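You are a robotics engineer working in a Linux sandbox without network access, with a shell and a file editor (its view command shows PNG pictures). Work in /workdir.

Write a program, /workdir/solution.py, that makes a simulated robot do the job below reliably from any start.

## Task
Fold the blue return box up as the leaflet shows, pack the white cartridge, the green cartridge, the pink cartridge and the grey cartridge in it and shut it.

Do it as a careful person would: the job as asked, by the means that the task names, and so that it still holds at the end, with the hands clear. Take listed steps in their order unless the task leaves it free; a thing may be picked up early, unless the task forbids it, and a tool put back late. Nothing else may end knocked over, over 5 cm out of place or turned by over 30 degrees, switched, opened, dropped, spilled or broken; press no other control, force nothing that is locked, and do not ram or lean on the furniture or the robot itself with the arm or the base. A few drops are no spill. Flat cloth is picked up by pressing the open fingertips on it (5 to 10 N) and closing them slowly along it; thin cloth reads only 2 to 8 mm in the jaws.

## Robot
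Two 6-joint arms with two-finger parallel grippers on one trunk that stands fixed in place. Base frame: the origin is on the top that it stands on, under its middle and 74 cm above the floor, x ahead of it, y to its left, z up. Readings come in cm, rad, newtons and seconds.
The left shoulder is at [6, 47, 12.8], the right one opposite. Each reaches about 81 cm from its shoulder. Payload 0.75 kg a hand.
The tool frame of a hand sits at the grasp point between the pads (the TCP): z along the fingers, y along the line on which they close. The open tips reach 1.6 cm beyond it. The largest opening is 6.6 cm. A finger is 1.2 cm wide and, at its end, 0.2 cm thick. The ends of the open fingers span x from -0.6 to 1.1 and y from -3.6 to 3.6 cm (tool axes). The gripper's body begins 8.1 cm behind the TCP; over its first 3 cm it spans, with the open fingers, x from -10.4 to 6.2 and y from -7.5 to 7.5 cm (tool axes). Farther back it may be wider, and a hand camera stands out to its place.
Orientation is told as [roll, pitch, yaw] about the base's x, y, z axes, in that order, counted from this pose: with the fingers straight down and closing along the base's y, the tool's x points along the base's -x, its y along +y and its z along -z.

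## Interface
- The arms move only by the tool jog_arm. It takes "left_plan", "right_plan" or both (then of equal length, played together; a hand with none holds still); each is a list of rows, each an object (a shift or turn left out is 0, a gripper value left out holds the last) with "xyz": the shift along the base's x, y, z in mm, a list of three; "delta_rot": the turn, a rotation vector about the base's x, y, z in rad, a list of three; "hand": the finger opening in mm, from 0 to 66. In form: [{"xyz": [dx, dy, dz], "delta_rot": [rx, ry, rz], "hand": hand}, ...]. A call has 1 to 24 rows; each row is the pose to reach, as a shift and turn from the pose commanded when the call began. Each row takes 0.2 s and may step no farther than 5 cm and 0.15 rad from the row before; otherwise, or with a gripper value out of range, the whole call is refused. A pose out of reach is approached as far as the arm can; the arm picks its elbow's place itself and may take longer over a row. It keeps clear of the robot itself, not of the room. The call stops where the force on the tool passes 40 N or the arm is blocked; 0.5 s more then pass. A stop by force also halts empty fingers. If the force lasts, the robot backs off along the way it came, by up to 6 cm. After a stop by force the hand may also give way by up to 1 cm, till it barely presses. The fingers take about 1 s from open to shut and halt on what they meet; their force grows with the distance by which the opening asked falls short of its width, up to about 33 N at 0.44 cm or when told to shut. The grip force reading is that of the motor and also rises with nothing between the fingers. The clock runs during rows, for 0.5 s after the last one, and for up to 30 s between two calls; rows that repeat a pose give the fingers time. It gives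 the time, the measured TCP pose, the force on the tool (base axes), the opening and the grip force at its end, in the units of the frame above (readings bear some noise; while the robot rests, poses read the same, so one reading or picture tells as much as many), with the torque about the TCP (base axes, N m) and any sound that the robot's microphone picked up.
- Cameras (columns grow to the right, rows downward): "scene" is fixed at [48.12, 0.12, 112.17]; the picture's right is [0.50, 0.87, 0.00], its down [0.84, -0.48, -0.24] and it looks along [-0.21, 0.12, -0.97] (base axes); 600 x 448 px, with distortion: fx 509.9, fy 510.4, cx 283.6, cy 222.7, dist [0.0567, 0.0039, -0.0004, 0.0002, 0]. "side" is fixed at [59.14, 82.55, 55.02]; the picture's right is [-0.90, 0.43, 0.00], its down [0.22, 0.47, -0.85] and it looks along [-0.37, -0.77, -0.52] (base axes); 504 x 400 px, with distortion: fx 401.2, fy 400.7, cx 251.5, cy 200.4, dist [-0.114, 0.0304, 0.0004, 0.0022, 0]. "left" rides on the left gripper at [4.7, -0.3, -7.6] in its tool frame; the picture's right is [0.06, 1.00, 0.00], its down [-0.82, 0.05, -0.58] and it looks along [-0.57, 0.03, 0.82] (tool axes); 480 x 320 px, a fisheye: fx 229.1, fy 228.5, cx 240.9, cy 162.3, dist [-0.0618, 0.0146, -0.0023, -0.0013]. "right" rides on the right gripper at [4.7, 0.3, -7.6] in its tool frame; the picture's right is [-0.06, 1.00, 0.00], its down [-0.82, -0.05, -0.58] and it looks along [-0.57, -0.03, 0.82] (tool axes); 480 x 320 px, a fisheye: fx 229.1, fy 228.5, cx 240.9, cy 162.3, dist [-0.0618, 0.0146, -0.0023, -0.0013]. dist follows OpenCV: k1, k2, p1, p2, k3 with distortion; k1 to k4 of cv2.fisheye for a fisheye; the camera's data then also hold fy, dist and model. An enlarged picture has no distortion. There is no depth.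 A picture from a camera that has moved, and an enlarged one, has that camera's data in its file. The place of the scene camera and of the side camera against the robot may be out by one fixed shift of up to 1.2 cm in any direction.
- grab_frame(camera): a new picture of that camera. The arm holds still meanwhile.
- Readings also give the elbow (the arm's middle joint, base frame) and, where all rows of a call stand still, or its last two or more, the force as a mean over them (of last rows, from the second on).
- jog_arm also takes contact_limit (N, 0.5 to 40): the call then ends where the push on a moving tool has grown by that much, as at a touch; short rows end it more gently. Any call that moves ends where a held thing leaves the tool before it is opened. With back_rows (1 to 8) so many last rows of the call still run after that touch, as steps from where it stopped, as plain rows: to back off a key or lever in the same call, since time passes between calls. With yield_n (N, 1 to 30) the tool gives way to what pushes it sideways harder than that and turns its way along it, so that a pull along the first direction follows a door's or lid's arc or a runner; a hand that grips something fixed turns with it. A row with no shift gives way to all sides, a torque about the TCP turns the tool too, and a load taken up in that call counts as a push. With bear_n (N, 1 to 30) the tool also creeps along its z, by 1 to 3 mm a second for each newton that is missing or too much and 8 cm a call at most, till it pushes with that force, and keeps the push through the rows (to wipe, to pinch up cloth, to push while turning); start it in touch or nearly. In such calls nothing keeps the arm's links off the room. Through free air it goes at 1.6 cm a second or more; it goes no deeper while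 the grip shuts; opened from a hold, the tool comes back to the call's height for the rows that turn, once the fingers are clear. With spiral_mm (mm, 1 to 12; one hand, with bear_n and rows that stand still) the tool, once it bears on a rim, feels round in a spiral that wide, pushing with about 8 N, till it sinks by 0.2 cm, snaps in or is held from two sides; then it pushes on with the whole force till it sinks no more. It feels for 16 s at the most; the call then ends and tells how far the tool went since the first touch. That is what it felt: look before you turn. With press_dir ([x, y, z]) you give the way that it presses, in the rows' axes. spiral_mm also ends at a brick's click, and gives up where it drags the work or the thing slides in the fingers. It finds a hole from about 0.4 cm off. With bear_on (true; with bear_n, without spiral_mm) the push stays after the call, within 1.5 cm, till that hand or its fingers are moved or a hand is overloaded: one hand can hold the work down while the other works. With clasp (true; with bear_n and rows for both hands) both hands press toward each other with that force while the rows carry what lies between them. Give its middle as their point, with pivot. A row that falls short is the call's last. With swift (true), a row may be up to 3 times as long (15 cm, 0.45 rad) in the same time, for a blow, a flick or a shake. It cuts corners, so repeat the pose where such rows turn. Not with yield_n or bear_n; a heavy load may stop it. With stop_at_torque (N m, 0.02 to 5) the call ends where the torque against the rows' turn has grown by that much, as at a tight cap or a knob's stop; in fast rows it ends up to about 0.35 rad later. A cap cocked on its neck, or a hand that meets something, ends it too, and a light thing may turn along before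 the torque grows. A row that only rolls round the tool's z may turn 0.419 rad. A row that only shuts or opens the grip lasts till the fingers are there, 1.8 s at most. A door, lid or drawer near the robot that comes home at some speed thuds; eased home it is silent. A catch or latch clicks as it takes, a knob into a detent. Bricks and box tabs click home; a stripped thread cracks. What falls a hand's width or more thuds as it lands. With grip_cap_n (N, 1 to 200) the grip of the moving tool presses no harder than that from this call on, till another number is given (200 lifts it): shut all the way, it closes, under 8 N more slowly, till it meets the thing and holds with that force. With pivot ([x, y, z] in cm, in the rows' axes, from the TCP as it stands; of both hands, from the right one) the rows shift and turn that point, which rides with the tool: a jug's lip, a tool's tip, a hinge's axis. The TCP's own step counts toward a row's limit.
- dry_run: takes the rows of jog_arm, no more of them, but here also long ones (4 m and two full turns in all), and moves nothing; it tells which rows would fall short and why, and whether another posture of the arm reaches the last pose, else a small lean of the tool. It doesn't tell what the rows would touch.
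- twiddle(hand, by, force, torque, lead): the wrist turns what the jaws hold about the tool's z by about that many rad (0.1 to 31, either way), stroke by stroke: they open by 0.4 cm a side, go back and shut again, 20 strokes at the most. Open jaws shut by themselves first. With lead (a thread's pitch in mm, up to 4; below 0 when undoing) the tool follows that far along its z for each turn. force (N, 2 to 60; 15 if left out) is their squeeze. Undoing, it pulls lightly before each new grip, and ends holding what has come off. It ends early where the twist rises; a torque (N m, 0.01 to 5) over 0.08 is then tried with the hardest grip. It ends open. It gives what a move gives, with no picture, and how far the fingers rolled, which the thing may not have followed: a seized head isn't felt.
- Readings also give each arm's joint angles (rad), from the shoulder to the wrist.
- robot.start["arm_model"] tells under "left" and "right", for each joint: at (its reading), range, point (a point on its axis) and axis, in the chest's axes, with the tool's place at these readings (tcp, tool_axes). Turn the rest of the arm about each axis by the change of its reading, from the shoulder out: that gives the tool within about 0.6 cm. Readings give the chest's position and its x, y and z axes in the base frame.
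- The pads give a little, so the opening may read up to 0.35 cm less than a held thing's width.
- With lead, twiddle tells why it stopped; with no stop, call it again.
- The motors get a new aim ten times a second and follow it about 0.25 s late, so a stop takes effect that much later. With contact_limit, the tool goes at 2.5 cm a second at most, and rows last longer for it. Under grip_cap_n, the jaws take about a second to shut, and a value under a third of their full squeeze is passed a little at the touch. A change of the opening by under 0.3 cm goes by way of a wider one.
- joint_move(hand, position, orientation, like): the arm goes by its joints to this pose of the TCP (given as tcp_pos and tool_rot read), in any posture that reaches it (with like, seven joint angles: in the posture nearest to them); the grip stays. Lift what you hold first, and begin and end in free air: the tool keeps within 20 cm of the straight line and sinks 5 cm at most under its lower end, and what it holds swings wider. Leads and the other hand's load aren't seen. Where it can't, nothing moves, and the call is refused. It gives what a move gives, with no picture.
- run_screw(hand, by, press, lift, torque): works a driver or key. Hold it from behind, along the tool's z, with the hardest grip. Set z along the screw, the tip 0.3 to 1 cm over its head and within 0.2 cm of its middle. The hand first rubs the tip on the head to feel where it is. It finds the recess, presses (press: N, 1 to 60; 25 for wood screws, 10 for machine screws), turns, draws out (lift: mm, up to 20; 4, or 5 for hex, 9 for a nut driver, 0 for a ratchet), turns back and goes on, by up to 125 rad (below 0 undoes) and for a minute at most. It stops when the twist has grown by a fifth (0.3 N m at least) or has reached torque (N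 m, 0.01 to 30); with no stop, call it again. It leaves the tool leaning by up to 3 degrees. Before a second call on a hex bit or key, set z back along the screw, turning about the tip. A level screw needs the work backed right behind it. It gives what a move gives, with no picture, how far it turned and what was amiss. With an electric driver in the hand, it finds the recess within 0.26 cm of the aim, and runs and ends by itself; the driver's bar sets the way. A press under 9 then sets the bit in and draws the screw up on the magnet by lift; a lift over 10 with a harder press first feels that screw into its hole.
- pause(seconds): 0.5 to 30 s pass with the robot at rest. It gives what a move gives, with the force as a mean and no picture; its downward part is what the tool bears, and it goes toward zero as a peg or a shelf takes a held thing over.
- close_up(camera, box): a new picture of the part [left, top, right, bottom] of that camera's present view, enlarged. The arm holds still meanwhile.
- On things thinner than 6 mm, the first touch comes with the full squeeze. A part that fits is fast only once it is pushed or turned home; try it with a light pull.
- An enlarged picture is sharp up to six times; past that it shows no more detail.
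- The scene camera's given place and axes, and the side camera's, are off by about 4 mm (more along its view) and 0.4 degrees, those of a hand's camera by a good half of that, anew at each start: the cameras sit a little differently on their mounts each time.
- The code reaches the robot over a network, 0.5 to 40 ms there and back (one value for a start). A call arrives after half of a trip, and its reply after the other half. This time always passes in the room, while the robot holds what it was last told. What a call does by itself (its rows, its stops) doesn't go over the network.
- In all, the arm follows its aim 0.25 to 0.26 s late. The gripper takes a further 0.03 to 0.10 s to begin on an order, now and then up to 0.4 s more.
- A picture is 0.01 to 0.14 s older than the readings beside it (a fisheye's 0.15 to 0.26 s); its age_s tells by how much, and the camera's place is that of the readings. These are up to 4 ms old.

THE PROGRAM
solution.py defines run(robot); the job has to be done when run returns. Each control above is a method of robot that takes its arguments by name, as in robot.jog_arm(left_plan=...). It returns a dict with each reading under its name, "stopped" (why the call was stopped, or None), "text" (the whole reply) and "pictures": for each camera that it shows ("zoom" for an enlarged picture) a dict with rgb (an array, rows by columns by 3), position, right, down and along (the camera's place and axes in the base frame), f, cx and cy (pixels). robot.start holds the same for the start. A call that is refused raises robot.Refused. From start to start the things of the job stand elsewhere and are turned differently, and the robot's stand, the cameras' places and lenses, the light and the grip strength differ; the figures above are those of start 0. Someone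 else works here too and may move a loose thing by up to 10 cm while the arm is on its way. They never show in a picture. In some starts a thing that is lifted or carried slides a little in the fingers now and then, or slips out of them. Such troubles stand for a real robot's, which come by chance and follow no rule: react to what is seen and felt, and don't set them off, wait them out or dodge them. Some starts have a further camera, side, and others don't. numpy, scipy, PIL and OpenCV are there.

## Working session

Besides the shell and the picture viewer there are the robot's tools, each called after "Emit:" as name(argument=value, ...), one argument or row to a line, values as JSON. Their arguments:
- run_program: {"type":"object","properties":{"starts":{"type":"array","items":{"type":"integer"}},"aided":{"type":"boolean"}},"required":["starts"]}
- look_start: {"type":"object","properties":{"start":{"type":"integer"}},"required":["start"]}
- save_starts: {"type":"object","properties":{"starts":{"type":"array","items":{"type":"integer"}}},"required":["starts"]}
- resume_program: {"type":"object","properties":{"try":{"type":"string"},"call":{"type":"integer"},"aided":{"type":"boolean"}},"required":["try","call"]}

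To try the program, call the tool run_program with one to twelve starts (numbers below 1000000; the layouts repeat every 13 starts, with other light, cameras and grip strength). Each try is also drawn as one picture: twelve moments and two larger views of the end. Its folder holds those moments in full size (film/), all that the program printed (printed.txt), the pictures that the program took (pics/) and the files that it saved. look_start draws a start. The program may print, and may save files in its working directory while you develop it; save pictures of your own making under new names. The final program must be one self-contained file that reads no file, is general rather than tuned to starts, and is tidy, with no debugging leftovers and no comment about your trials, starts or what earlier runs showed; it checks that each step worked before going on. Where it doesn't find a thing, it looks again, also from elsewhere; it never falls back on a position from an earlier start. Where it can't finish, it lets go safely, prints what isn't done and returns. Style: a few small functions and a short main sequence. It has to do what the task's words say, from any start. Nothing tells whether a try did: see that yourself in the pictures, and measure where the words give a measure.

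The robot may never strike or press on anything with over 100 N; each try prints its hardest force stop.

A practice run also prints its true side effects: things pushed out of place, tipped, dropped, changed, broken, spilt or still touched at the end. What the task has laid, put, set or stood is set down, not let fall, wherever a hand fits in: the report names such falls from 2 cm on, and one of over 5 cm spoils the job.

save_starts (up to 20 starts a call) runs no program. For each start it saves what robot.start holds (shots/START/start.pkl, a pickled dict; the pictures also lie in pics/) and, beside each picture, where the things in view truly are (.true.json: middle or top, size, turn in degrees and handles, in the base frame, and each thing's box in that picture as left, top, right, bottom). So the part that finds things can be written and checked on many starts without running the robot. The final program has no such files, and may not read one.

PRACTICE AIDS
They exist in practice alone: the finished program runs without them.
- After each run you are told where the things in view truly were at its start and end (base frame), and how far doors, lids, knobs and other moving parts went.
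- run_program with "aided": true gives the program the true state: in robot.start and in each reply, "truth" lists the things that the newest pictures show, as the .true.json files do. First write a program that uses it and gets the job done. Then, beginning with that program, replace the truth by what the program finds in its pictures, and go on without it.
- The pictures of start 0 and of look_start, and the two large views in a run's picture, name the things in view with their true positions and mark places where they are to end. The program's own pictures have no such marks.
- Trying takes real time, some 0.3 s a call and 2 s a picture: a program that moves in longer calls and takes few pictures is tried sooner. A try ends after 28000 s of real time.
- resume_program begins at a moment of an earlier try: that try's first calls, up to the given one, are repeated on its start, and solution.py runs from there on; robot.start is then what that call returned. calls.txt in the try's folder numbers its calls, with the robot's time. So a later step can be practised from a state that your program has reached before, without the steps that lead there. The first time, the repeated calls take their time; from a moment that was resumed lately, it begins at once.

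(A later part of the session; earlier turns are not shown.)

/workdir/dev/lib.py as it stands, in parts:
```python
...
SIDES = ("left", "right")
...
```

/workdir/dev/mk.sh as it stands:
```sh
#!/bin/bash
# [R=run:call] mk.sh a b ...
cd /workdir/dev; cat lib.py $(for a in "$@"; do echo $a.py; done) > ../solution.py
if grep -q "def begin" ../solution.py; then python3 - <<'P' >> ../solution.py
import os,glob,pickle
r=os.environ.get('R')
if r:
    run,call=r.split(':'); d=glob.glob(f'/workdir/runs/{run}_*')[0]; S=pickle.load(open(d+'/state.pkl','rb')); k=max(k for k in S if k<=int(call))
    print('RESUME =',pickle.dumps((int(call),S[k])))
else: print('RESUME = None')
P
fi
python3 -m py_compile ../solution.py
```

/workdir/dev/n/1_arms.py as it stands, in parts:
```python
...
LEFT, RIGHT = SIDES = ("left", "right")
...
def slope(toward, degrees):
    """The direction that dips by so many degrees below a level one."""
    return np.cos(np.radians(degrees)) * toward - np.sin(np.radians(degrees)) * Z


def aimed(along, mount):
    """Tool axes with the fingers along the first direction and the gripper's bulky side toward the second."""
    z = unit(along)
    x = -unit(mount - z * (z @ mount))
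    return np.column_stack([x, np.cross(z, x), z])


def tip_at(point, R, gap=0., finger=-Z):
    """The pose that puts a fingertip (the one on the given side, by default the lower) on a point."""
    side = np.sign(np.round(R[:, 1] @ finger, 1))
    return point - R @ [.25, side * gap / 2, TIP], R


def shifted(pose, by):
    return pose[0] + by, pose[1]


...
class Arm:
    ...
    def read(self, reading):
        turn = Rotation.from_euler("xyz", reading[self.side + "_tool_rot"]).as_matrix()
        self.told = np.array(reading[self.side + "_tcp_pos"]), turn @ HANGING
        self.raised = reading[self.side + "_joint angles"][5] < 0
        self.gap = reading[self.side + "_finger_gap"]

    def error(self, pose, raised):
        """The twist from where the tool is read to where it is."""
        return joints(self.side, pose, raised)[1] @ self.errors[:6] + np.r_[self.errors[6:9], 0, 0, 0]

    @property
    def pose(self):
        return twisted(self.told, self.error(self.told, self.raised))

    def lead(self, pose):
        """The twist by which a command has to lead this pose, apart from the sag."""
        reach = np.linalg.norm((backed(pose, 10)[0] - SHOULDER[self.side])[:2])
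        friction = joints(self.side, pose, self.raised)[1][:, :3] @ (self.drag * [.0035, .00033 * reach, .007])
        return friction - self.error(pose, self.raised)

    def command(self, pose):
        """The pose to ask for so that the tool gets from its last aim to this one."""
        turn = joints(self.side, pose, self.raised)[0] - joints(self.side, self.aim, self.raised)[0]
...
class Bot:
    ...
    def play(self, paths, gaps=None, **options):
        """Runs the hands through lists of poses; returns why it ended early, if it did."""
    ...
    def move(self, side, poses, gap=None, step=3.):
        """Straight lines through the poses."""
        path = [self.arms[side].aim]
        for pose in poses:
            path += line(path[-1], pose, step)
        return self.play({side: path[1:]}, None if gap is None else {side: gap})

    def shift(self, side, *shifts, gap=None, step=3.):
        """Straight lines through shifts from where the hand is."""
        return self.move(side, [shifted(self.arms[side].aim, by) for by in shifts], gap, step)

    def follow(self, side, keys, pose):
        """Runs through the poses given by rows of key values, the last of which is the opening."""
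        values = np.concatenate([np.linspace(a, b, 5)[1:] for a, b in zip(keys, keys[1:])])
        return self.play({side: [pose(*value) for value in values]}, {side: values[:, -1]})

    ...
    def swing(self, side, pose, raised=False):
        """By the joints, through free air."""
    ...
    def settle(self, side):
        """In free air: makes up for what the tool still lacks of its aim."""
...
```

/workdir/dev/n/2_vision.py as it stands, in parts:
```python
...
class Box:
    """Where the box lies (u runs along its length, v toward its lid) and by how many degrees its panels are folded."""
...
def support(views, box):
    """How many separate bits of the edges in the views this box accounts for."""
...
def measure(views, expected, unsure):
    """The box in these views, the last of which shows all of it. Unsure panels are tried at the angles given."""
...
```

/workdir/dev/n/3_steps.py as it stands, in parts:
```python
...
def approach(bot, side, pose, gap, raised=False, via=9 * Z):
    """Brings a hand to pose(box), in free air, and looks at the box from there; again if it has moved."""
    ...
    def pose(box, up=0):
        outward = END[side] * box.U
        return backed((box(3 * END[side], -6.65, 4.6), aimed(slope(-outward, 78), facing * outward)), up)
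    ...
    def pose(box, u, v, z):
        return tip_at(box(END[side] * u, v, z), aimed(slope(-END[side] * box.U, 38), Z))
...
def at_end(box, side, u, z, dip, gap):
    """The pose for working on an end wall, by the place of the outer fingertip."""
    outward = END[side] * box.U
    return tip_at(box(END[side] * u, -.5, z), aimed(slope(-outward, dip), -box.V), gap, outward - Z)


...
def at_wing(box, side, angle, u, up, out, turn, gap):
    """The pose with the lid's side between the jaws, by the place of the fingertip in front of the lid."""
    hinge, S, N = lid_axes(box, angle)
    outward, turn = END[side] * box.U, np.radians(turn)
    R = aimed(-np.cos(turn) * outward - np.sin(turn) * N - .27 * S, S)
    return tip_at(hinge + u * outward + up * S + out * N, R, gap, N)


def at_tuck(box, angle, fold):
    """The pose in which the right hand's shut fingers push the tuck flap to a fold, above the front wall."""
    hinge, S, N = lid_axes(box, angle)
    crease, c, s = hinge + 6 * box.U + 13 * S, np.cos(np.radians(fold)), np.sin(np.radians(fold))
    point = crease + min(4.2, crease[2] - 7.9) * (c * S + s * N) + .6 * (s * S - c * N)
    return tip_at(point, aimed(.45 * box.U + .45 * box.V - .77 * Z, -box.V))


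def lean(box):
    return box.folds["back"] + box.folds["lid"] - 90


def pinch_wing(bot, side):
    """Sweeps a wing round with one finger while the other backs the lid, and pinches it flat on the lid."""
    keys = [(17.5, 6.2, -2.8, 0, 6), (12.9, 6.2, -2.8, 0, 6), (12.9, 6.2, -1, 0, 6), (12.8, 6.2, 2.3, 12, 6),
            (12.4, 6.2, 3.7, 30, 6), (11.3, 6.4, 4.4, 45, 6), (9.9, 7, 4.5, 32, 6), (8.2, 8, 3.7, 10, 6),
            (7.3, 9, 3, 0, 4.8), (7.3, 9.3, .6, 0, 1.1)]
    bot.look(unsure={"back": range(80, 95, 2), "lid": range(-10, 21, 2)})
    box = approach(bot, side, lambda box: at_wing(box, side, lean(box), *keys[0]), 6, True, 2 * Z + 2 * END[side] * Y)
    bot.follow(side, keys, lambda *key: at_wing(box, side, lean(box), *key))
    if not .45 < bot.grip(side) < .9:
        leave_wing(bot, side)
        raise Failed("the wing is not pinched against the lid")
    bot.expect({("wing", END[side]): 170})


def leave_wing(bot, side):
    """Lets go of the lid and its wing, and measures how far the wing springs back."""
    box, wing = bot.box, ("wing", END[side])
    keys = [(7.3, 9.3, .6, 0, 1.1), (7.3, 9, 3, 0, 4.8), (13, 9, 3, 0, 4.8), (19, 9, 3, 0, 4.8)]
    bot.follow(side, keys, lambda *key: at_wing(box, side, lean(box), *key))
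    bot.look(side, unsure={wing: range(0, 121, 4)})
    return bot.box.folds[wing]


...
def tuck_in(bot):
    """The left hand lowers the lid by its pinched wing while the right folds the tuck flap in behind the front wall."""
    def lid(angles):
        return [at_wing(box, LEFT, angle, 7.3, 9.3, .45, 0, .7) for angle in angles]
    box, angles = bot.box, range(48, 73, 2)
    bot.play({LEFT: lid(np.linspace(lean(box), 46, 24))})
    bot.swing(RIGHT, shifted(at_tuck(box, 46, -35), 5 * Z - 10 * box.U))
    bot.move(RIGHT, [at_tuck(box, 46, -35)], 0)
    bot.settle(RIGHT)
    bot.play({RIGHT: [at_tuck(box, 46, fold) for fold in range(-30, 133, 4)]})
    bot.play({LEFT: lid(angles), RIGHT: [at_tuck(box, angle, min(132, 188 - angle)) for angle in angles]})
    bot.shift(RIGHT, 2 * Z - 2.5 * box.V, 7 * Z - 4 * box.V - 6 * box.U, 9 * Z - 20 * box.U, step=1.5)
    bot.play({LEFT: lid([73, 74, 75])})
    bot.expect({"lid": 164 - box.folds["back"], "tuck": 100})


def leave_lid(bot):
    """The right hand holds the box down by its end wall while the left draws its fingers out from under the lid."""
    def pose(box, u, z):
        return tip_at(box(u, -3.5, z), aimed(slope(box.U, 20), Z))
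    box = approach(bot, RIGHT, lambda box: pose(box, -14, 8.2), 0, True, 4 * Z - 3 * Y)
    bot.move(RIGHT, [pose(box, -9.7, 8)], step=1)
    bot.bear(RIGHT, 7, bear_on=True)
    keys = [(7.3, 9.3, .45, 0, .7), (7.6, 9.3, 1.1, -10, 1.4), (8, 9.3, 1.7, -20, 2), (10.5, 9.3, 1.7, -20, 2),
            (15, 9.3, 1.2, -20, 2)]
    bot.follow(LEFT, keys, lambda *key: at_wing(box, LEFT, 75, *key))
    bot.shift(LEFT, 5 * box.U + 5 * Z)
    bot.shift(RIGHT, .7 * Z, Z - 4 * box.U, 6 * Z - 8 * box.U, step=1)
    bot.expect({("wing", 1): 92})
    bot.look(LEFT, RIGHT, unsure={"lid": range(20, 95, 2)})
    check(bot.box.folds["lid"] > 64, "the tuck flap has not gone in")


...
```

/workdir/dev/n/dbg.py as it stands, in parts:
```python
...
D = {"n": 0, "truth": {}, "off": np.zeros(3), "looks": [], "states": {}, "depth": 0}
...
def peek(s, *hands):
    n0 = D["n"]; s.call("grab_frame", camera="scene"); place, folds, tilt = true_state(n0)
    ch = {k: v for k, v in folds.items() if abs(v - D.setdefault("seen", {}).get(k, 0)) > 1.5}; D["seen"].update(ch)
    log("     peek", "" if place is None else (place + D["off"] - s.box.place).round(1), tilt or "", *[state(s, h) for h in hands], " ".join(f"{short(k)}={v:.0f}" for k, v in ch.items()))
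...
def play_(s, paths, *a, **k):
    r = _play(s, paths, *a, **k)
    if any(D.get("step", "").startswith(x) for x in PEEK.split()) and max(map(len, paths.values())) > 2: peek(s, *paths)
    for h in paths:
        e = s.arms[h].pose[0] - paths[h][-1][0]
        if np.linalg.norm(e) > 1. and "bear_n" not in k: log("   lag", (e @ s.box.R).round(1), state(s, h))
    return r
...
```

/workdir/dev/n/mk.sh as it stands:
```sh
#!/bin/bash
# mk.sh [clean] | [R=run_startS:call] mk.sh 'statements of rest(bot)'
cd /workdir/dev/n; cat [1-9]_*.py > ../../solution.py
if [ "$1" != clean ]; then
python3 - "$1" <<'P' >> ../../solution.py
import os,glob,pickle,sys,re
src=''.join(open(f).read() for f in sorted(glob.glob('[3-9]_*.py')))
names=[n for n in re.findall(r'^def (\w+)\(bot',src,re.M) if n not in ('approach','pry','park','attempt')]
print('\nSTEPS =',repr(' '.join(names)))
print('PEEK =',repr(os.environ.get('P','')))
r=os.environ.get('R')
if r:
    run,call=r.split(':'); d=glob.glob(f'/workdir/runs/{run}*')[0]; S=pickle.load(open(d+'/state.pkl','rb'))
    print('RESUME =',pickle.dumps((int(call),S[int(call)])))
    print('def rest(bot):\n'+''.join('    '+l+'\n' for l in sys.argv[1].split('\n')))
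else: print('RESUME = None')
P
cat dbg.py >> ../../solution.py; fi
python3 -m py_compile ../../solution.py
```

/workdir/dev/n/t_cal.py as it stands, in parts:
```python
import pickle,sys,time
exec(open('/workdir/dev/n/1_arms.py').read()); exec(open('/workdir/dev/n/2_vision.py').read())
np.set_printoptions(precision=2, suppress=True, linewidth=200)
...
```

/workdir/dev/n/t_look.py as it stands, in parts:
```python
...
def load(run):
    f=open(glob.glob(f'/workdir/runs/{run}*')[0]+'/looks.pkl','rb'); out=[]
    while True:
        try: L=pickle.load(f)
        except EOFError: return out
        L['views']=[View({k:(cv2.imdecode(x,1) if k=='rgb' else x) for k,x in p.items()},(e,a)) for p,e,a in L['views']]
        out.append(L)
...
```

View /workdir/view/a.png

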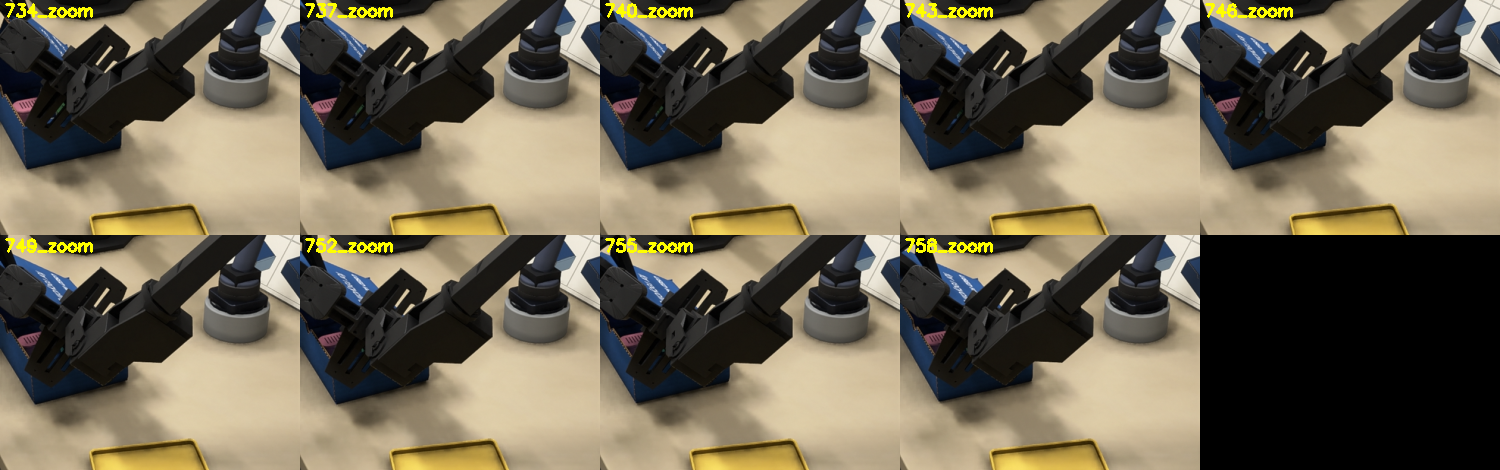

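```bash
cd /workdir; python3 - <<'P'
import re
p='dev/n/3_steps.py'; s=open(p).read()
def rep(a,b):
    global s
    assert a in s, a
    s=s.replace(a,b)
rep("    point = crease + min(4.2, crease[2] - 7.9) * (c * S + s * N) + .6 * (s * S - c * N)\n",
    "    radius = min(np.interp(fold, [60, 110], [5.4, 4.4]), crease[2] - 7.9)\n    point = crease + radius * (c * S + s * N) + .6 * (s * S - c * N)\n")
rep("(9.9, 7, 4.5, 32, 6), (8.2, 8, 3.7, 10, 6),\n            (7.3, 9, 3, 0, 4.8), (7.3, 9.3, .6, 0, 1.1)]","(9.9, 7.2, 4.5, 32, 6), (8.2, 8.6, 3.7, 10, 6),\n            (7.3, 9.8, 3, 0, 4.8), (7.3, 10.1, .9, 0, 1.7)]")
rep("""    bot.follow(side, keys, lambda *key: at_wing(box, side, lean(box), *key))
    if not .45""","""    bot.follow(side, keys, lambda *key: at_wing(box, side, lean(box), *key))
    bot.settle(side)
    if not .45""")
rep("keys = [(7.3, 9.3, .6, 0, 1.1), (7.3, 9, 3, 0, 4.8), (13, 9, 3, 0, 4.8), (19, 9, 3, 0, 4.8)]","keys = [(7.3, 10, .6, 0, 1.1), (7.3, 10, 3, 0, 4.8), (13, 9, 3, 0, 4.8), (19, 9, 3, 0, 4.8)]")
a=s.index("        return [at_wing(box, LEFT, angle, 7.3"); b=s.index("    bot.shift(RIGHT, 2 * Z - 2.5")
s=s[:a]+'''        return [at_wing(box, LEFT, angle, 7.3, 10, .45, 0, .7) for angle in angles]
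    box, angles = bot.box, range(38, 73, 2)
    bot.play({LEFT: lid(np.linspace(lean(box), 36, 18))})
    bot.settle(LEFT)
    bot.swing(RIGHT, shifted(at_tuck(box, 36, -35), 5 * Z - 10 * box.U))
    bot.move(RIGHT, [at_tuck(box, 36, -35)], 0)
    bot.settle(RIGHT)
    bot.play({RIGHT: [at_tuck(box, 36, fold) for fold in range(-30, 131, 4)]})
    bot.play({LEFT: lid(angles), RIGHT: [at_tuck(box, angle, min(130, 188 - angle)) for angle in angles]})
'''+s[b:]
rep("keys = [(7.3, 9.3, .45, 0, .7), (7.6, 9.3, 1.1, -10, 1.4), (8, 9.3, 1.7, -20, 2), (10.5, 9.3, 1.7, -20, 2),\n            (15, 9.3, 1.2, -20, 2)]",
    "keys = [(7.3, 10, .45, 0, .7), (7.6, 10, 1.1, -10, 1.4), (8, 10, 1.7, -20, 2), (10.5, 10, 1.7, -20, 2),\n            (15, 10, 1.2, -20, 2)]")
rep("    bot.shift(RIGHT, .7 * Z, Z - 4 * box.U, 6 * Z - 8 * box.U, step=1)\n","    bot.move(RIGHT, [pose(box, -9.7, 8.4), pose(box, -14, 9), pose(box, -18, 13)], step=1)\n")
open(p,'w').write(s)
P
grep -n ">> " runs/072_start0/log.txt | tail -5
P="tuck leave_lid press_lid" R=072_start0:642 dev/n/mk.sh $'attempt(pinch_wing, bot, LEFT)\nrelease(bot, RIGHT)\ntuck_in(bot)\nleave_lid(bot)\nattempt(press_lid, bot)'
```

```text
24:624 >> hold_front['right'] t 785
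28:637 >> drag['right', '.'] t 802
32:642 >> pinch_wing['left'] t 807
39:657 >> release['right'] t 828
41:660 >> tuck_in[] t 833
```

Emit:
resume_program(
  try="072_start0",
  call=642,
  aided=true,
)

```text
start 0: the program ran to its end; ended at 870 s after 42 calls; force stops 0; side effects: filter box lid is still touched; filter box right dust is still touched; picture: runs/075_start0/film.png
truly, at the start (base frame, cm): blue return box middle [26.3, -10.1, 0.2], turned 69.0 degrees; white cartridge middle [33.4, 44.7, 1.5], turned 168.0 degrees; blue return box inside top [26.0, -9.9, 0.3], turned 69.0 degrees; green cartridge middle [31.7, 38.2, 1.5], turned 162.0 degrees; pink cartridge middle [30.0, 31.8, 1.5], turned 168.0 degrees; grey cartridge middle [28.3, 25.3, 1.5], turned 162.0 degrees; blue return box left front ear middle [30.5, -26.1, 0.2], turned to -0.0 degrees (shut 90.0, open 0.0); small filter tray middle [30.8, 35.0, 0.6], turned 165.0 degrees; blue return box left inner wall middle [18.9, -29.6, 0.2], turned to 0.0 degrees (shut 90.0, open 0.0); blue return box left wall top middle [20.1, -26.4, 0.2], turned to 0.0 degrees (shut 90.0, open 0.0); blue return box left outer wall middle [21.3, -23.2, 0.2], turned to 0.0 degrees (shut 90.0, open 0.0); blue return box front wall middle [35.5, -13.6, 0.2], turned to 0.0 degrees (shut 90.0, open 0.0); blue return box left back ear middle [12.5, -19.2, 0.2], turned to 0.0 degrees (shut 90.0, open 0.0); blue return box right inner wall middle [33.8, 9.5, 0.2], turned to 0.0 degrees (shut 90.0, open 0.0)
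truly, at the end (base frame, cm): blue return box middle [27.6, -4.0, 0.7], turned 86.0 degrees; white cartridge middle [24.2, -8.9, 2.2], turned 177.0 degrees; blue return box inside top [27.2, -4.0, 0.9], turned 86.0 degrees; green cartridge middle [24.4, -2.5, 2.2], turned 176.0 degrees; pink cartridge middle [29.7, -6.0, 1.7], turned 176.0 degrees; grey cartridge middle [30.4, 0.5, 1.7], turned 175.0 degrees; blue return box right lid wing middle [28.6, 3.3, 9.5], turned to 172.0 degrees (shut 90.0, open 0.0); blue return box right wall top middle [28.9, 6.4, 7.0], turned to 89.8 degrees (shut 90.0, open 0.0); blue return box right inner wall middle [28.6, 6.1, 3.9], turned to 89.6 degrees (shut 90.0, open 0.0); blue return box right outer wall middle [28.7, 6.8, 3.9], turned to 89.6 degrees (shut 90.0, open 0.0); blue return box tuck flap middle [34.6, -4.5, 9.1], turned to 95.6 degrees (shut 90.0, open 0.0); blue return box lid middle [27.8, -4.0, 9.7], turned to 64.4 degrees (shut 90.0, open 0.0); blue return box front wall middle [34.8, -4.5, 3.2], turned to 84.5 degrees (shut 90.0, open 0.0); blue return box left lid wing middle [28.1, -13.6, 7.6], turned to 93.3 degrees (shut 90.0, open 0.0); blue return box back wall middle [21.4, -3.6, 4.5], turned to 91.2 degrees (shut 90.0, open 0.0); blue return box left wall top middle [27.4, -14.6, 7.0], turned to 86.7 degrees (shut 90.0, open 0.0)
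truly, parts that move: blue return box left front ear turns from 90 (shut) to 0 (open) degrees: -0 at the start, -0 to -0 on the way, -0 at the end; blue return box left inner wall turns from 90 (shut) to 0 (open) degrees: 0 at the start, 0 to 92.7 on the way, 92.6 at the end; blue return box left wall top turns from 90 (shut) to 0 (open) degrees: 0 at the start, 0 to 86.7 on the way, 86.7 at the end; blue return box left outer wall turns from 90 (shut) to 0 (open) degrees: 0 at the start, 0 to 89.6 on the way, 89.6 at the end; blue return box front wall turns from 90 (shut) to 0 (open) degrees: 0 at the start, 0 to 91.2 on the way, 84.5 at the end; blue return box left back ear turns from 90 (shut) to 0 (open) degrees: 0 at the start, 0 to 0 on the way, 0 at the end; blue return box right inner wall turns from 90 (shut) to 0 (open) degrees: 0 at the start, 0 to 89.6 on the way, 89.6 at the end; blue return box left lid wing turns from 90 (shut) to 0 (open) degrees: -0.7 at the start, -0.7 to 172 on the way, 93.3 at the end
~~~~~^^^^^^^^^^^^^^^^^^^^^^^^^^^^^^^^^^^^^^^^^^^^^^^^^^^^^^^^^^^^^^^^^^^^^^^^^^^^^^^^^^^^
              orientation=Rotation.from_matrix(R @ HANGING).as_euler("xyz").tolist())
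              ^^^^^^^^^^^^^^^^^^^^^^^^^^^^^^^^^^^^^^^^^^^^^^^^^^^^^^^^^^^^^^^^^^^^^^^
  File "solution.py", line 1196, in dbg_call
    try: r = _call(s, name, **kw)
             ~~~~~^^^^^^^^^^^^^^^
  File "solution.py", line 176, in call
    reply = getattr(self.robot, name)(**args)
           ~~~~~~~~~~~~^^
Refused: it found no way there; nothing moved
```

```bash
cd /workdir; dev/n/lg.sh 075 640
```

```text
643 >> pinch_wing['left'] t 807
644 look [28.5 -3.6 89] be+=90 B=90/91 L=0 T=1 fe+=90/90 F=90/91 i+=98/90 o+=90/90 t+=80/90 be-=90 fe-=90 o-=90/90 i-=91/93 t-=88/87 w-=93/93
658 grip 0.0 l tip [7.3 6.7 16.7] F [8 -9 -0] gap 0.6
658 >> release['right'] t 830
660 grip 4.0 r tip [-2.7 -6.6 3.5] F [-4 -5 -3] gap 4.01
661 >> tuck_in[] t 835
663 peek [-0.1 0.2 -2.3] 1 l tip [7.3 0.7 15] F [-8 6 3] gap 0.61 F=91 t-=87 B=91 i+=90 w-=93 t+=90 o+=90 w+=172 L=32
670 peek [-0.5 0.3 -2.3] r tip [6 -0.3 22.1] F [-14 -16 -7] gap 0.0 L=34
677 peek [-1.9 0.3 -4.3] r tip [5.3 -3.3 13] F [21 14 2] gap 0.0 L=38 T=106
679 peek [-1.9 0.4 -4.3] 3 l tip [7 -1.8 10.8] F [-16 9 22] gap 0.61 r tip [5.3 -6.1 8] F [-12 -12 -2] gap 0.0 F=84 L=64 T=96
679 lag [-0.3 1.1 1.2] l tip [7 -1.8 10.8] F [-16 9 22] gap 0.61
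681 peek [-1.7 0.3 -3.3] 3 r tip [-14.2 -5.8 17.4] F [13 7 1] gap 0.0
683 peek [-1.6 0.3 -3.3] 5 l tip [6.9 -2.4 10.9] F [-14 6 23] gap 0.6
683 lag [-0.4 0.7 1.8] l tip [6.9 -2.4 10.9] F [-14 6 23] gap 0.6
683 >> leave_lid[] t 870
684 REFUSED joint_move it found no way there; nothing moved
```

```bash
cd /workdir; python3 - <<'P'
import re
def rep(a,b):
    global s
    assert a in s, a
    s=s.replace(a,b)
p='dev/n/3_steps.py'; s=open(p).read()
rep("+ .6 * (s * S - c * N)","+ .85 * (s * S - c * N)")
a=s.index("    box, angles = bot.box, range(38, 73, 2)"); b=s.index("    bot.shift(RIGHT, 2 * Z - 2.5")
s=s[:a]+'''    box, (left, right) = bot.box, bot.arms.values()
    bot.play({LEFT: lid(np.linspace(lean(box), 36, 18))})
    bot.settle(LEFT)
    bot.swing(RIGHT, shifted(at_tuck(box, 36, -35), 5 * Z - 10 * box.U))
    bot.move(RIGHT, [at_tuck(box, 36, -35)], 0)
    bot.settle(RIGHT)
    bot.play({RIGHT: [at_tuck(box, 36, fold) for fold in range(-30, 123, 4)]})
    for angles in range(38, 51, 2), (52, 53, 54), (55, 56, 57), range(58, 73, 2):
        lead = left.lag - right.lag
        bot.play({LEFT: lid(angles), RIGHT: [shifted(at_tuck(box, angle, 116), lead) for angle in angles]})
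'''+s[b:]
rep("""        return tip_at(box(u, -3.5, z), aimed(slope(box.U, 20), Z))
    box = approach(bot, RIGHT, lambda box: pose(box, -14, 8.2), 0, True, 4 * Z - 3 * Y)
    bot.move(RIGHT, [pose(box, -9.7, 8)], step=1)
""","""        return shifted(at_end(box, RIGHT, u, z, 35, 0), -3 * box.V)
    box = approach(bot, RIGHT, lambda box: pose(box, 14, 8), 0, via=4 * Z - 3 * Y)
    bot.move(RIGHT, [pose(box, 9.9, 7.6)], step=1)
""")
rep("[pose(box, -9.7, 8.4), pose(box, -14, 9), pose(box, -18, 13)]","[pose(box, 10, 8), pose(box, 14, 9), pose(box, 18, 13)]")
open(p,'w').write(s)
p='dev/n/1_arms.py'; s=open(p).read()
rep('''    def lead(self, pose):''','''    @property
    def lag(self):
        return self.pose[0] - self.aim[0]

    def lead(self, pose):''')
open(p,'w').write(s)
p='dev/n/dbg.py'; s=open(p).read()
rep("peek(s, *paths)","peek(s, *(SIDES if 'tuck' in D['step'] else paths))")
open(p,'w').write(s)
P
P="tuck leave_lid press_lid" R=075_start0:661 dev/n/mk.sh $'tuck_in(bot)\nleave_lid(bot)\nattempt(press_lid, bot)'
```

```text
(no output)
```

Emit:
resume_program(
  try="075_start0",
  call=661,
  aided=true,
)

```text
start 0: the program ran to its end; ended at 953 s after 115 calls; force stops 0; side effects: none; picture: runs/076_start0/film.png
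truly, at the start (base frame, cm): blue return box middle [26.3, -10.1, 0.2], turned 69.0 degrees; white cartridge middle [33.4, 44.7, 1.5], turned 168.0 degrees; blue return box inside top [26.0, -9.9, 0.3], turned 69.0 degrees; green cartridge middle [31.7, 38.2, 1.5], turned 162.0 degrees; pink cartridge middle [30.0, 31.8, 1.5], turned 168.0 degrees; grey cartridge middle [28.3, 25.3, 1.5], turned 162.0 degrees; blue return box left front ear middle [30.5, -26.1, 0.2], turned to -0.0 degrees (shut 90.0, open 0.0); small filter tray middle [30.8, 35.0, 0.6], turned 165.0 degrees; blue return box left inner wall middle [18.9, -29.6, 0.2], turned to 0.0 degrees (shut 90.0, open 0.0); blue return box left wall top middle [20.1, -26.4, 0.2], turned to 0.0 degrees (shut 90.0, open 0.0); blue return box left outer wall middle [21.3, -23.2, 0.2], turned to 0.0 degrees (shut 90.0, open 0.0); blue return box front wall middle [35.5, -13.6, 0.2], turned to 0.0 degrees (shut 90.0, open 0.0); blue return box left back ear middle [12.5, -19.2, 0.2], turned to 0.0 degrees (shut 90.0, open 0.0); blue return box right inner wall middle [33.8, 9.5, 0.2], turned to 0.0 degrees (shut 90.0, open 0.0)
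truly, at the end (base frame, cm): blue return box middle [27.9, -3.7, 0.2], turned 85.0 degrees; white cartridge middle [24.4, -8.5, 1.4], turned 176.0 degrees; green cartridge middle [24.6, -2.2, 1.4], turned 175.0 degrees; pink cartridge middle [29.9, -5.7, 1.4], turned 175.0 degrees; blue return box right wall top middle [28.8, 6.8, 6.5], turned to 89.9 degrees (shut 90.0, open 0.0); blue return box left wall top middle [27.1, -14.2, 6.5], turned to 87.5 degrees (shut 90.0, open 0.0); blue return box right outer wall middle [28.8, 7.1, 3.3], turned to 89.6 degrees (shut 90.0, open 0.0); blue return box right inner wall middle [28.8, 6.4, 3.4], turned to 89.5 degrees (shut 90.0, open 0.0); blue return box right lid wing middle [28.7, 5.4, 3.9], turned to 103.2 degrees (shut 90.0, open 0.0); blue return box left front ear middle [30.7, -14.5, 3.2], turned to 89.6 degrees (shut 90.0, open 0.0); blue return box left lid wing middle [27.1, -13.2, 3.9], turned to 93.3 degrees (shut 90.0, open 0.0); blue return box left outer wall middle [27.0, -14.5, 3.3], turned to 89.6 degrees (shut 90.0, open 0.0); blue return box left inner wall middle [27.1, -13.8, 3.4], turned to 91.9 degrees (shut 90.0, open 0.0); blue return box lid middle [27.9, -3.7, 6.2], turned to 91.2 degrees (shut 90.0, open 0.0); blue return box front wall middle [34.6, -4.2, 3.3], turned to 89.5 degrees (shut 90.0, open 0.0); blue return box tuck flap middle [34.3, -4.2, 3.2], turned to 88.3 degrees (shut 90.0, open 0.0)
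truly, parts that move: blue return box left front ear turns from 90 (shut) to 0 (open) degrees: -0 at the start, -0 to 89.6 on the way, 89.6 at the end; blue return box left inner wall turns from 90 (shut) to 0 (open) degrees: 0 at the start, 0 to 92.6 on the way, 91.9 at the end; blue return box left wall top turns from 90 (shut) to 0 (open) degrees: 0 at the start, 0 to 87.5 on the way, 87.5 at the end; blue return box left outer wall turns from 90 (shut) to 0 (open) degrees: 0 at the start, 0 to 90.4 on the way, 89.6 at the end; blue return box front wall turns from 90 (shut) to 0 (open) degrees: 0 at the start, 0 to 91.2 on the way, 89.5 at the end; blue return box left back ear turns from 90 (shut) to 0 (open) degrees: 0 at the start, 0 to 0 on the way, 0 at the end; blue return box right inner wall turns from 90 (shut) to 0 (open) degrees: 0 at the start, 0 to 89.5 on the way, 89.5 at the end; blue return box back wall turns from 90 (shut) to 0 (open) degrees: 90.7 at the start, 88.5 to 91.2 on the way, 90.8 at the end
Trying again: the lid does not stay down.
Trying again: the lid does not stay down.
FAILED 776 press_lid[] the lid does not stay down
```

```bash
cd /workdir; dev/n/lg.sh 076 640
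```

```text
662 >> tuck_in[] t 835
664 peek [-0.1 0.2 -2.3] 1 l tip [7.4 0.7 15] F [-9 6 2] gap 0.58 r tip [-16.7 -9.5 13.6] F [9 7 -1] gap 3.98 w+=172 L=32 t+=90 t-=87 fe-=90 i+=90 o+=90 fe+=90 w-=93
671 peek [-0.5 0.4 -3.3] l tip [7.3 0.7 14.8] F [8 -5 2] gap 0.59 r tip [5.9 -0.1 22] F [-13 -16 -6] gap 0.02 L=34 B=91 F=91
678 peek [-1.7 0.3 -4.3] l tip [7.1 1.5 14.5] F [3 -5 4] gap 0.59 r tip [5.4 -3.8 13.2] F [21 17 2] gap 0.02 L=36 T=101
680 peek [-1.8 0.4 -4.3] l tip [7.1 -0.2 12.7] F [-13 6 9] gap 0.59 r tip [5.6 -4.6 10.6] F [-1 -4 2] gap 0.02 L=50 T=106
682 peek [-1.8 0.4 -4.3] l tip [7.1 -0.7 12] F [-7 5 7] gap 0.59 r tip [5.9 -4.8 10] F [4 -0 5] gap 0.02 L=56
684 peek [-1.8 0.4 -4.3] l tip [7.1 -1 11.5] F [-11 4 8] gap 0.59 r tip [5.8 -4.7 8.8] F [8 2 6] gap 0.02 L=58 T=110
686 peek [-1.8 0.5 -4.3] l tip [7.1 -1.9 9] F [-12 6 10] gap 0.6 r tip [5.8 -5.4 7.2] F [-11 -14 -1] gap 0.02 L=74 T=102
686 lag [-0.2 1 -0.5] l tip [7.1 -1.9 9] F [-12 6 10] gap 0.6
688 peek [-1.5 0.5 -4.3] l tip [7.1 -2.2 9] F [-7 3 8] gap 0.6 r tip [-13.6 -4.8 16.9] F [14 7 1] gap 0.02
690 peek [-1.4 0.5 -4.3] l tip [7.2 -2.3 8.8] F [-12 7 13] gap 0.59 r tip [-13.7 -4.8 16.9] F [12 5 1] gap 0.02
690 >> leave_lid[] t 872
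692 look [27.2 -3.2 85.6] be+=90 B=90 L=74/75 T=100/102 fe+=90/90 F=90/91 i+=98/90 o+=90/90 t+=80/90 be-=90 fe-=90/90 o-=90 i-=91 t-=88/87 w-=93 w+=170/172
694 peek [0 0.1 0.4] r tip [-14 -3.5 8.2] F [3 0 5] gap 0.02 o-=90 i-=93
698 look r [27.3 -3.2 85.6] B=90/91 o-=90/90 i-=91/93 w-=93/93
700 peek [-0 0 0.4] r tip [-10 -3.4 7.5] F [-8 -7 2] gap 0.02
702 peek [-0 0.1 0.4] r tip [-9.6 -3.6 6.7] F [-5 -6 11] gap 0.02
702 bear 7 r tip [-9.6 -3.6 6.7] F [-5 -6 11] gap 0.02
704 peek [-0 0.3 0.4] l tip [14.7 -2.5 7.8] F [10 -7 -7] gap 1.99 w+=103 L=76
704 lag [0.1 0.5 -1] l tip [14.7 -2.5 7.8] F [10 -7 -7] gap 1.99
706 peek [-0 0.3 0.4] l tip [19.7 -2.7 12.8] F [10 -5 -4] gap 1.99
706 lag [0 0.4 -1] l tip [19.7 -2.7 12.8] F [10 -5 -4] gap 1.99
708 peek [-0 0 -0.6] r tip [-18.2 -3.4 12.6] F [-2 1 -8] gap 0.02
713 look lr [27.3 -3.2 85.3] L=76/76 w+=92/103
713 >> press_lid[] t 892
717 peek [-0.1 -0.1 -0.3] r tip [0.1 -4 13.1] F [2 1 6] gap 0.02
724 look r [27.3 -3.4 85.4] err [0.1 -0.3 0.4]
726 peek [-0.1 0.3 -0.4] r tip [-0.3 -3.8 10] F [2 2 6] gap 0.02
728 peek [-0.1 0.4 -0.4] r tip [-0.2 -4 6.4] F [1 -2 13] gap 0.02 L=91 T=88 F=90
728 bear 8 r tip [-0.2 -4 6.4] F [1 -2 13] gap 0.02
730 peek [-0.1 0.3 -0.4] r tip [-15 -3.9 18.1] F [9 6 2] gap 0.02
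735 look rl [26.4 -3.1 85.3] err [-0.8 0 0.3] L=82/91 T=90/88
735 FAILED press_lid the lid does not stay down
735 >> press_lid[] t 914
737 look [26.4 -2.4 85.3] err [-0.8 0.7 0.3]
739 peek [0.8 -0.7 -0.3] r tip [0.2 -4.1 13.2] F [2 2 5] gap 0.02
746 look r [26.3 -2.3 85.3] err [-0.9 0.8 0.3]
748 peek [0.9 -0.8 -0.3] r tip [-0.2 -3.7 10.1] F [3 2 6] gap 0.02
750 peek [0.9 -0.6 -0.3] r tip [0.1 -3.6 6.5] F [2 1 12] gap 0.02
750 bear 8 r tip [0.1 -3.6 6.5] F [2 1 12] gap 0.02
752 peek [0.9 -0.7 -0.3] r tip [-14.8 -3.9 18.2] F [9 6 2] gap 0.02
757 look rl [26.4 -3 85.2] err [-0.8 0 0.2]
757 FAILED press_lid the lid does not stay down
757 >> press_lid[] t 935
759 look [26.4 -2.2 85.2] err [-0.8 0.8 0.2]
761 peek [0.8 -0.8 -0.2] r tip [0.1 -4 13.1] F [2 3 6] gap 0.02
765 look r [26.4 -2.2 85.3] err [-0.9 0.8 0.3]
767 peek [0.9 -0.8 -0.3] r tip [-0.1 -3.9 10] F [2 1 6] gap 0.02
769 peek [1 -0.6 -0.3] r tip [0.1 -3.8 6.5] F [2 0 12] gap 0.02
769 bear 8 r tip [0.1 -3.8 6.5] F [2 0 12] gap 0.02
771 peek [0.9 -0.7 -0.3] r tip [-14.8 -4.2 18.1] F [9 8 2] gap 0.02
776 look rl [26.4 -2.9 85.2] err [-0.8 0 0.2]
776 FAILED press_lid the lid does not stay down
```

```bash
cd /workdir; cat dev/n/t_look.py; python3 dev/n/t_look.py 076 735
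```

```text
# t_look.py RUN n [n..] : overlay of truth model (red), estimate (green) and edges found (yellow) -> view/a.png
import sys,glob,pickle,numpy as np,cv2
sys.path.insert(0,'/workdir/dev')
from util import mont
exec(''.join(open(f).read() for f in sorted(glob.glob('/workdir/dev/n/[12]_*.py'))))
np.set_printoptions(precision=2, suppress=True, linewidth=200)
def load(run):
    f=open(glob.glob(f'/workdir/runs/{run}*')[0]+'/looks.pkl','rb'); out=[]
    while True:
        try: L=pickle.load(f)
        except EOFError: return out
        L['views']=[View({k:(cv2.imdecode(x,1) if k=='rgb' else x) for k,x in p.items()},(e,a)) for p,e,a in L['views']]
        out.append(L)
def draw(view,boxes,S=2,edges=None):
    im=cv2.resize(view.picture['rgb'][...,::-1],None,fx=S,fy=S,interpolation=cv2.INTER_CUBIC)
    im=np.uint8(255*(im/255.)**.6)
    for box,c in boxes:
        pts=box.rim()[0]; ok=((pts-view.eye)@view.axes[:,2]>1)&(box.depth(view.eye,pts)>np.linalg.norm(pts-view.eye,axis=1)-.6)
        for p in view.pixels(pts[ok]): cv2.circle(im,tuple(int(x) for x in np.clip((p+.5)*S,-1e4,1e4)),1,c,-1)
    if edges is not None:
        idx,face,_=find_edges(view,edges,.3)
        for p in view.pixels(edges.rim()[0][idx]+face): cv2.circle(im,tuple(int(x) for x in (p+.5)*S),3,(0,255,255),1)
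    return im
def true_box(L):
    place,folds=L['truth']; return Box(*L['after'][0],L['after'][1]|folds)
if __name__=='__main__':
    ims=[]
    for L in load(sys.argv[1]):
        if str(L['n']) in sys.argv[2:]:
            T=true_box(L)
            for v in L['views']: ims.append(draw(v,[(Box(*L['after'][0],L['after'][1]),(0,255,0)),(T,(0,0,255))],edges=T))
    cv2.imwrite('/workdir/view/a.png',mont(ims,2,800,['']*len(ims)))
```

View /workdir/view/a.png

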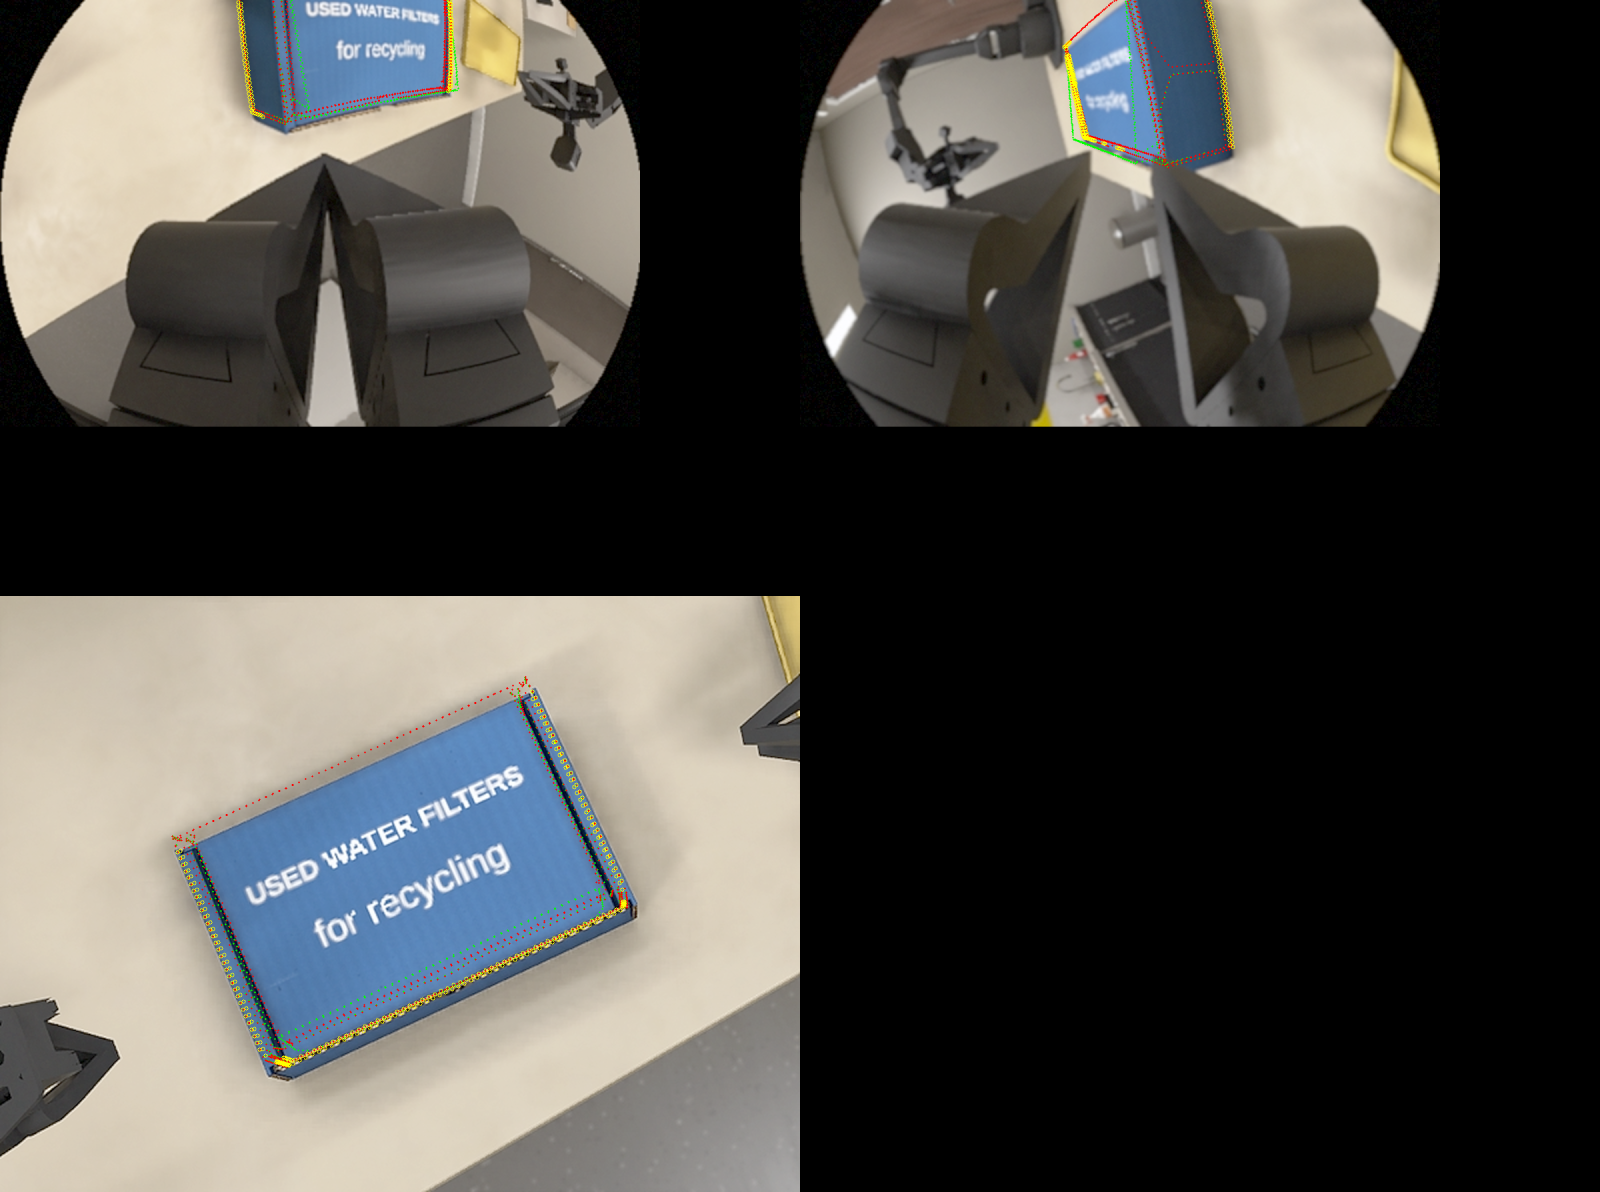

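```bash
cd /workdir; cat dev/n/t_meas.py; cat > dev/n/t_meas.py <<'P'
# t_meas.py RUN.. : re-measure all logged looks offline, print the bad ones and a summary
import sys,os,time; sys.path.insert(0,'/workdir/dev/n'); os.environ['OMP_NUM_THREADS']='1'; os.environ['OPENBLAS_NUM_THREADS']='1'
from t_look import *
from multiprocessing import Pool
def short(k): return k[0].upper() if isinstance(k, str) else "".join(w[0] for w in k[0].split()) + "+-"[k[1] < 0]
def one(a):
    run,i=a; L=LL[run][i]; place,folds=L['truth']
    if place is None: return None
    before=dict(L['before'][1])
    for e in (1,-1):
        if before.get(('top',e),0)>70: before|={('top',e):88,('inner',e):91}
    b=measure(L['views'],Box(*L['before'][0],before),L['unsure'] or {})
    err=b.place-place-L['off']; fe={short(k):(round(b.folds[k]),round(folds[k])) for k in (L['unsure'] or {}) if k in folds and abs(b.folds[k]-folds[k])>4}
    return run,L['n'],L['step'],len(L['views']),err,fe,support(L['views'],b)
LL={os.path.basename(d):load(os.path.basename(d)) for r in sys.argv[1:] for d in sorted(glob.glob(f'/workdir/runs/{r}*'))}
with Pool(os.cpu_count()) as p: R=[r for r in p.map(one,[(r,i) for r in LL for i in range(len(LL[r]))],1) if r]
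T=float(os.environ.get('T',.45))
for r in R:
    if np.abs(r[4]*[1,1,.3]).max()>T or r[5]: print(*r[:4],r[4].round(1),*r[5:])
for k in (0,1):
    E=np.array([r[4] for r in R if (r[3]>1)==k]); print('with hand' if k else 'scene only',len(E),'rms',np.sqrt((E**2).mean(0)),'min support',sorted(r[6] for r in R if (r[3]>1)==k)[:6])
P
nproc; time python3 dev/n/t_meas.py 069 070 071 072 076 | cut -c1-150
```

```text
# t_meas.py RUN.. : re-run measure on logged looks that had unsure panels (or all with A=1); expected folds = truth + noise
import sys,os,time; exec(open('/workdir/dev/n/t_look.py').read().split("if __name__")[0])
def short(k): return k[0].upper() if isinstance(k, str) else "".join(w[0] for w in k[0].split()) + "+-"[k[1] < 0]
from multiprocessing import Pool
def one(L):
    place,folds=L['truth']; t=time.time()
    exp=Box(*L['before'][0],L['before'][1]|({} if os.environ.get('RAW') else {k:v+3*np.random.randn() for k,v in L['known'].items() if k in L['before'][1] and k not in (L['unsure'] or {})}))
    b=measure(L['views'],exp,L['unsure'] or {})
    err=(b.place-place-L['off']).round(1) if place is not None else None
    return f"{L['n']} {L['step']} {err} sup {[support([v],b) for v in L['views']]} "+' '.join(f"{short(k)}={b.folds[k]:.0f}/{folds.get(k,np.nan):.0f}" for k in (L['unsure'] or {}))+f' {time.time()-t:.1f}s'
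for run in sys.argv[1:]:
    Ls=load(run); known={}
    for L in Ls: known=known|L['truth'][1]; L['known']=known
    Ls=[L for L in Ls if L['unsure'] or os.environ.get('A')]
    with Pool(os.cpu_count()) as p: print(run,*p.map(one,Ls),sep='\n')
2
069_start0 393 pry_end['right'] 2 [-0.7  0.9  0.1] {} 223
070_start0 397 pry_end['right'] 2 [ 0.   0.1 -0.1] {'i-': (-4, 1)} 372
071_start0 598 drag['left'] 1 [-0.3 -0.5 -0.5] {} 147
071_start0 601 drag['left'] 1 [-0.2 -0.6 -0.3] {} 140
071_start0 604 drag['left'] 1 [-0.7 -0.5 -0.4] {} 143
072_start0 598 drag['left', '.'] 1 [-0.6 -0.1 -0.4] {} 121
072_start0 600 pinch_wing['right'] 1 [-0.6 -0.1 -0. ] {'B': (96, 91)} 124
072_start0 602 pinch_wing['right'] 1 [-0.6 -0.1 -0. ] {} 122
072_start0 666 tuck_in[] 2 [ 0.1 -0.5 -0.1] {'L': (38, 42), 'T': (17, 0)} 263
072_start0 689 tuck_in[] 2 [-0.9  0.6  0.4] {'L': (30, 39)} 158
076_start0 735 press_lid[] 3 [-0.9  0.   0.3] {'L': (82, 91)} 314
076_start0 737 press_lid[] 1 [-0.8  0.7  0.3] {} 110
076_start0 746 press_lid[] 2 [-0.9  0.8  0.3] {} 176
076_start0 757 press_lid[] 3 [-0.8  0.   0.2] {'L': (82, 91)} 309
076_start0 759 press_lid[] 1 [-0.8  0.8  0.2] {} 107
076_start0 765 press_lid[] 2 [-0.9  0.8  0.3] {} 177
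076_start0 776 press_lid[] 3 [-0.8  0.   0.2] {'L': (82, 91)} 330
scene only 40 rms [0.3  0.29 0.39] min support [107, 110, 115, 121, 122, 124]
with hand 41 rms [0.36 0.28 0.33] min support [158, 166, 167, 175, 176, 177]
real	0m34.358s
user	0m50.901s
sys	0m1.174s
```

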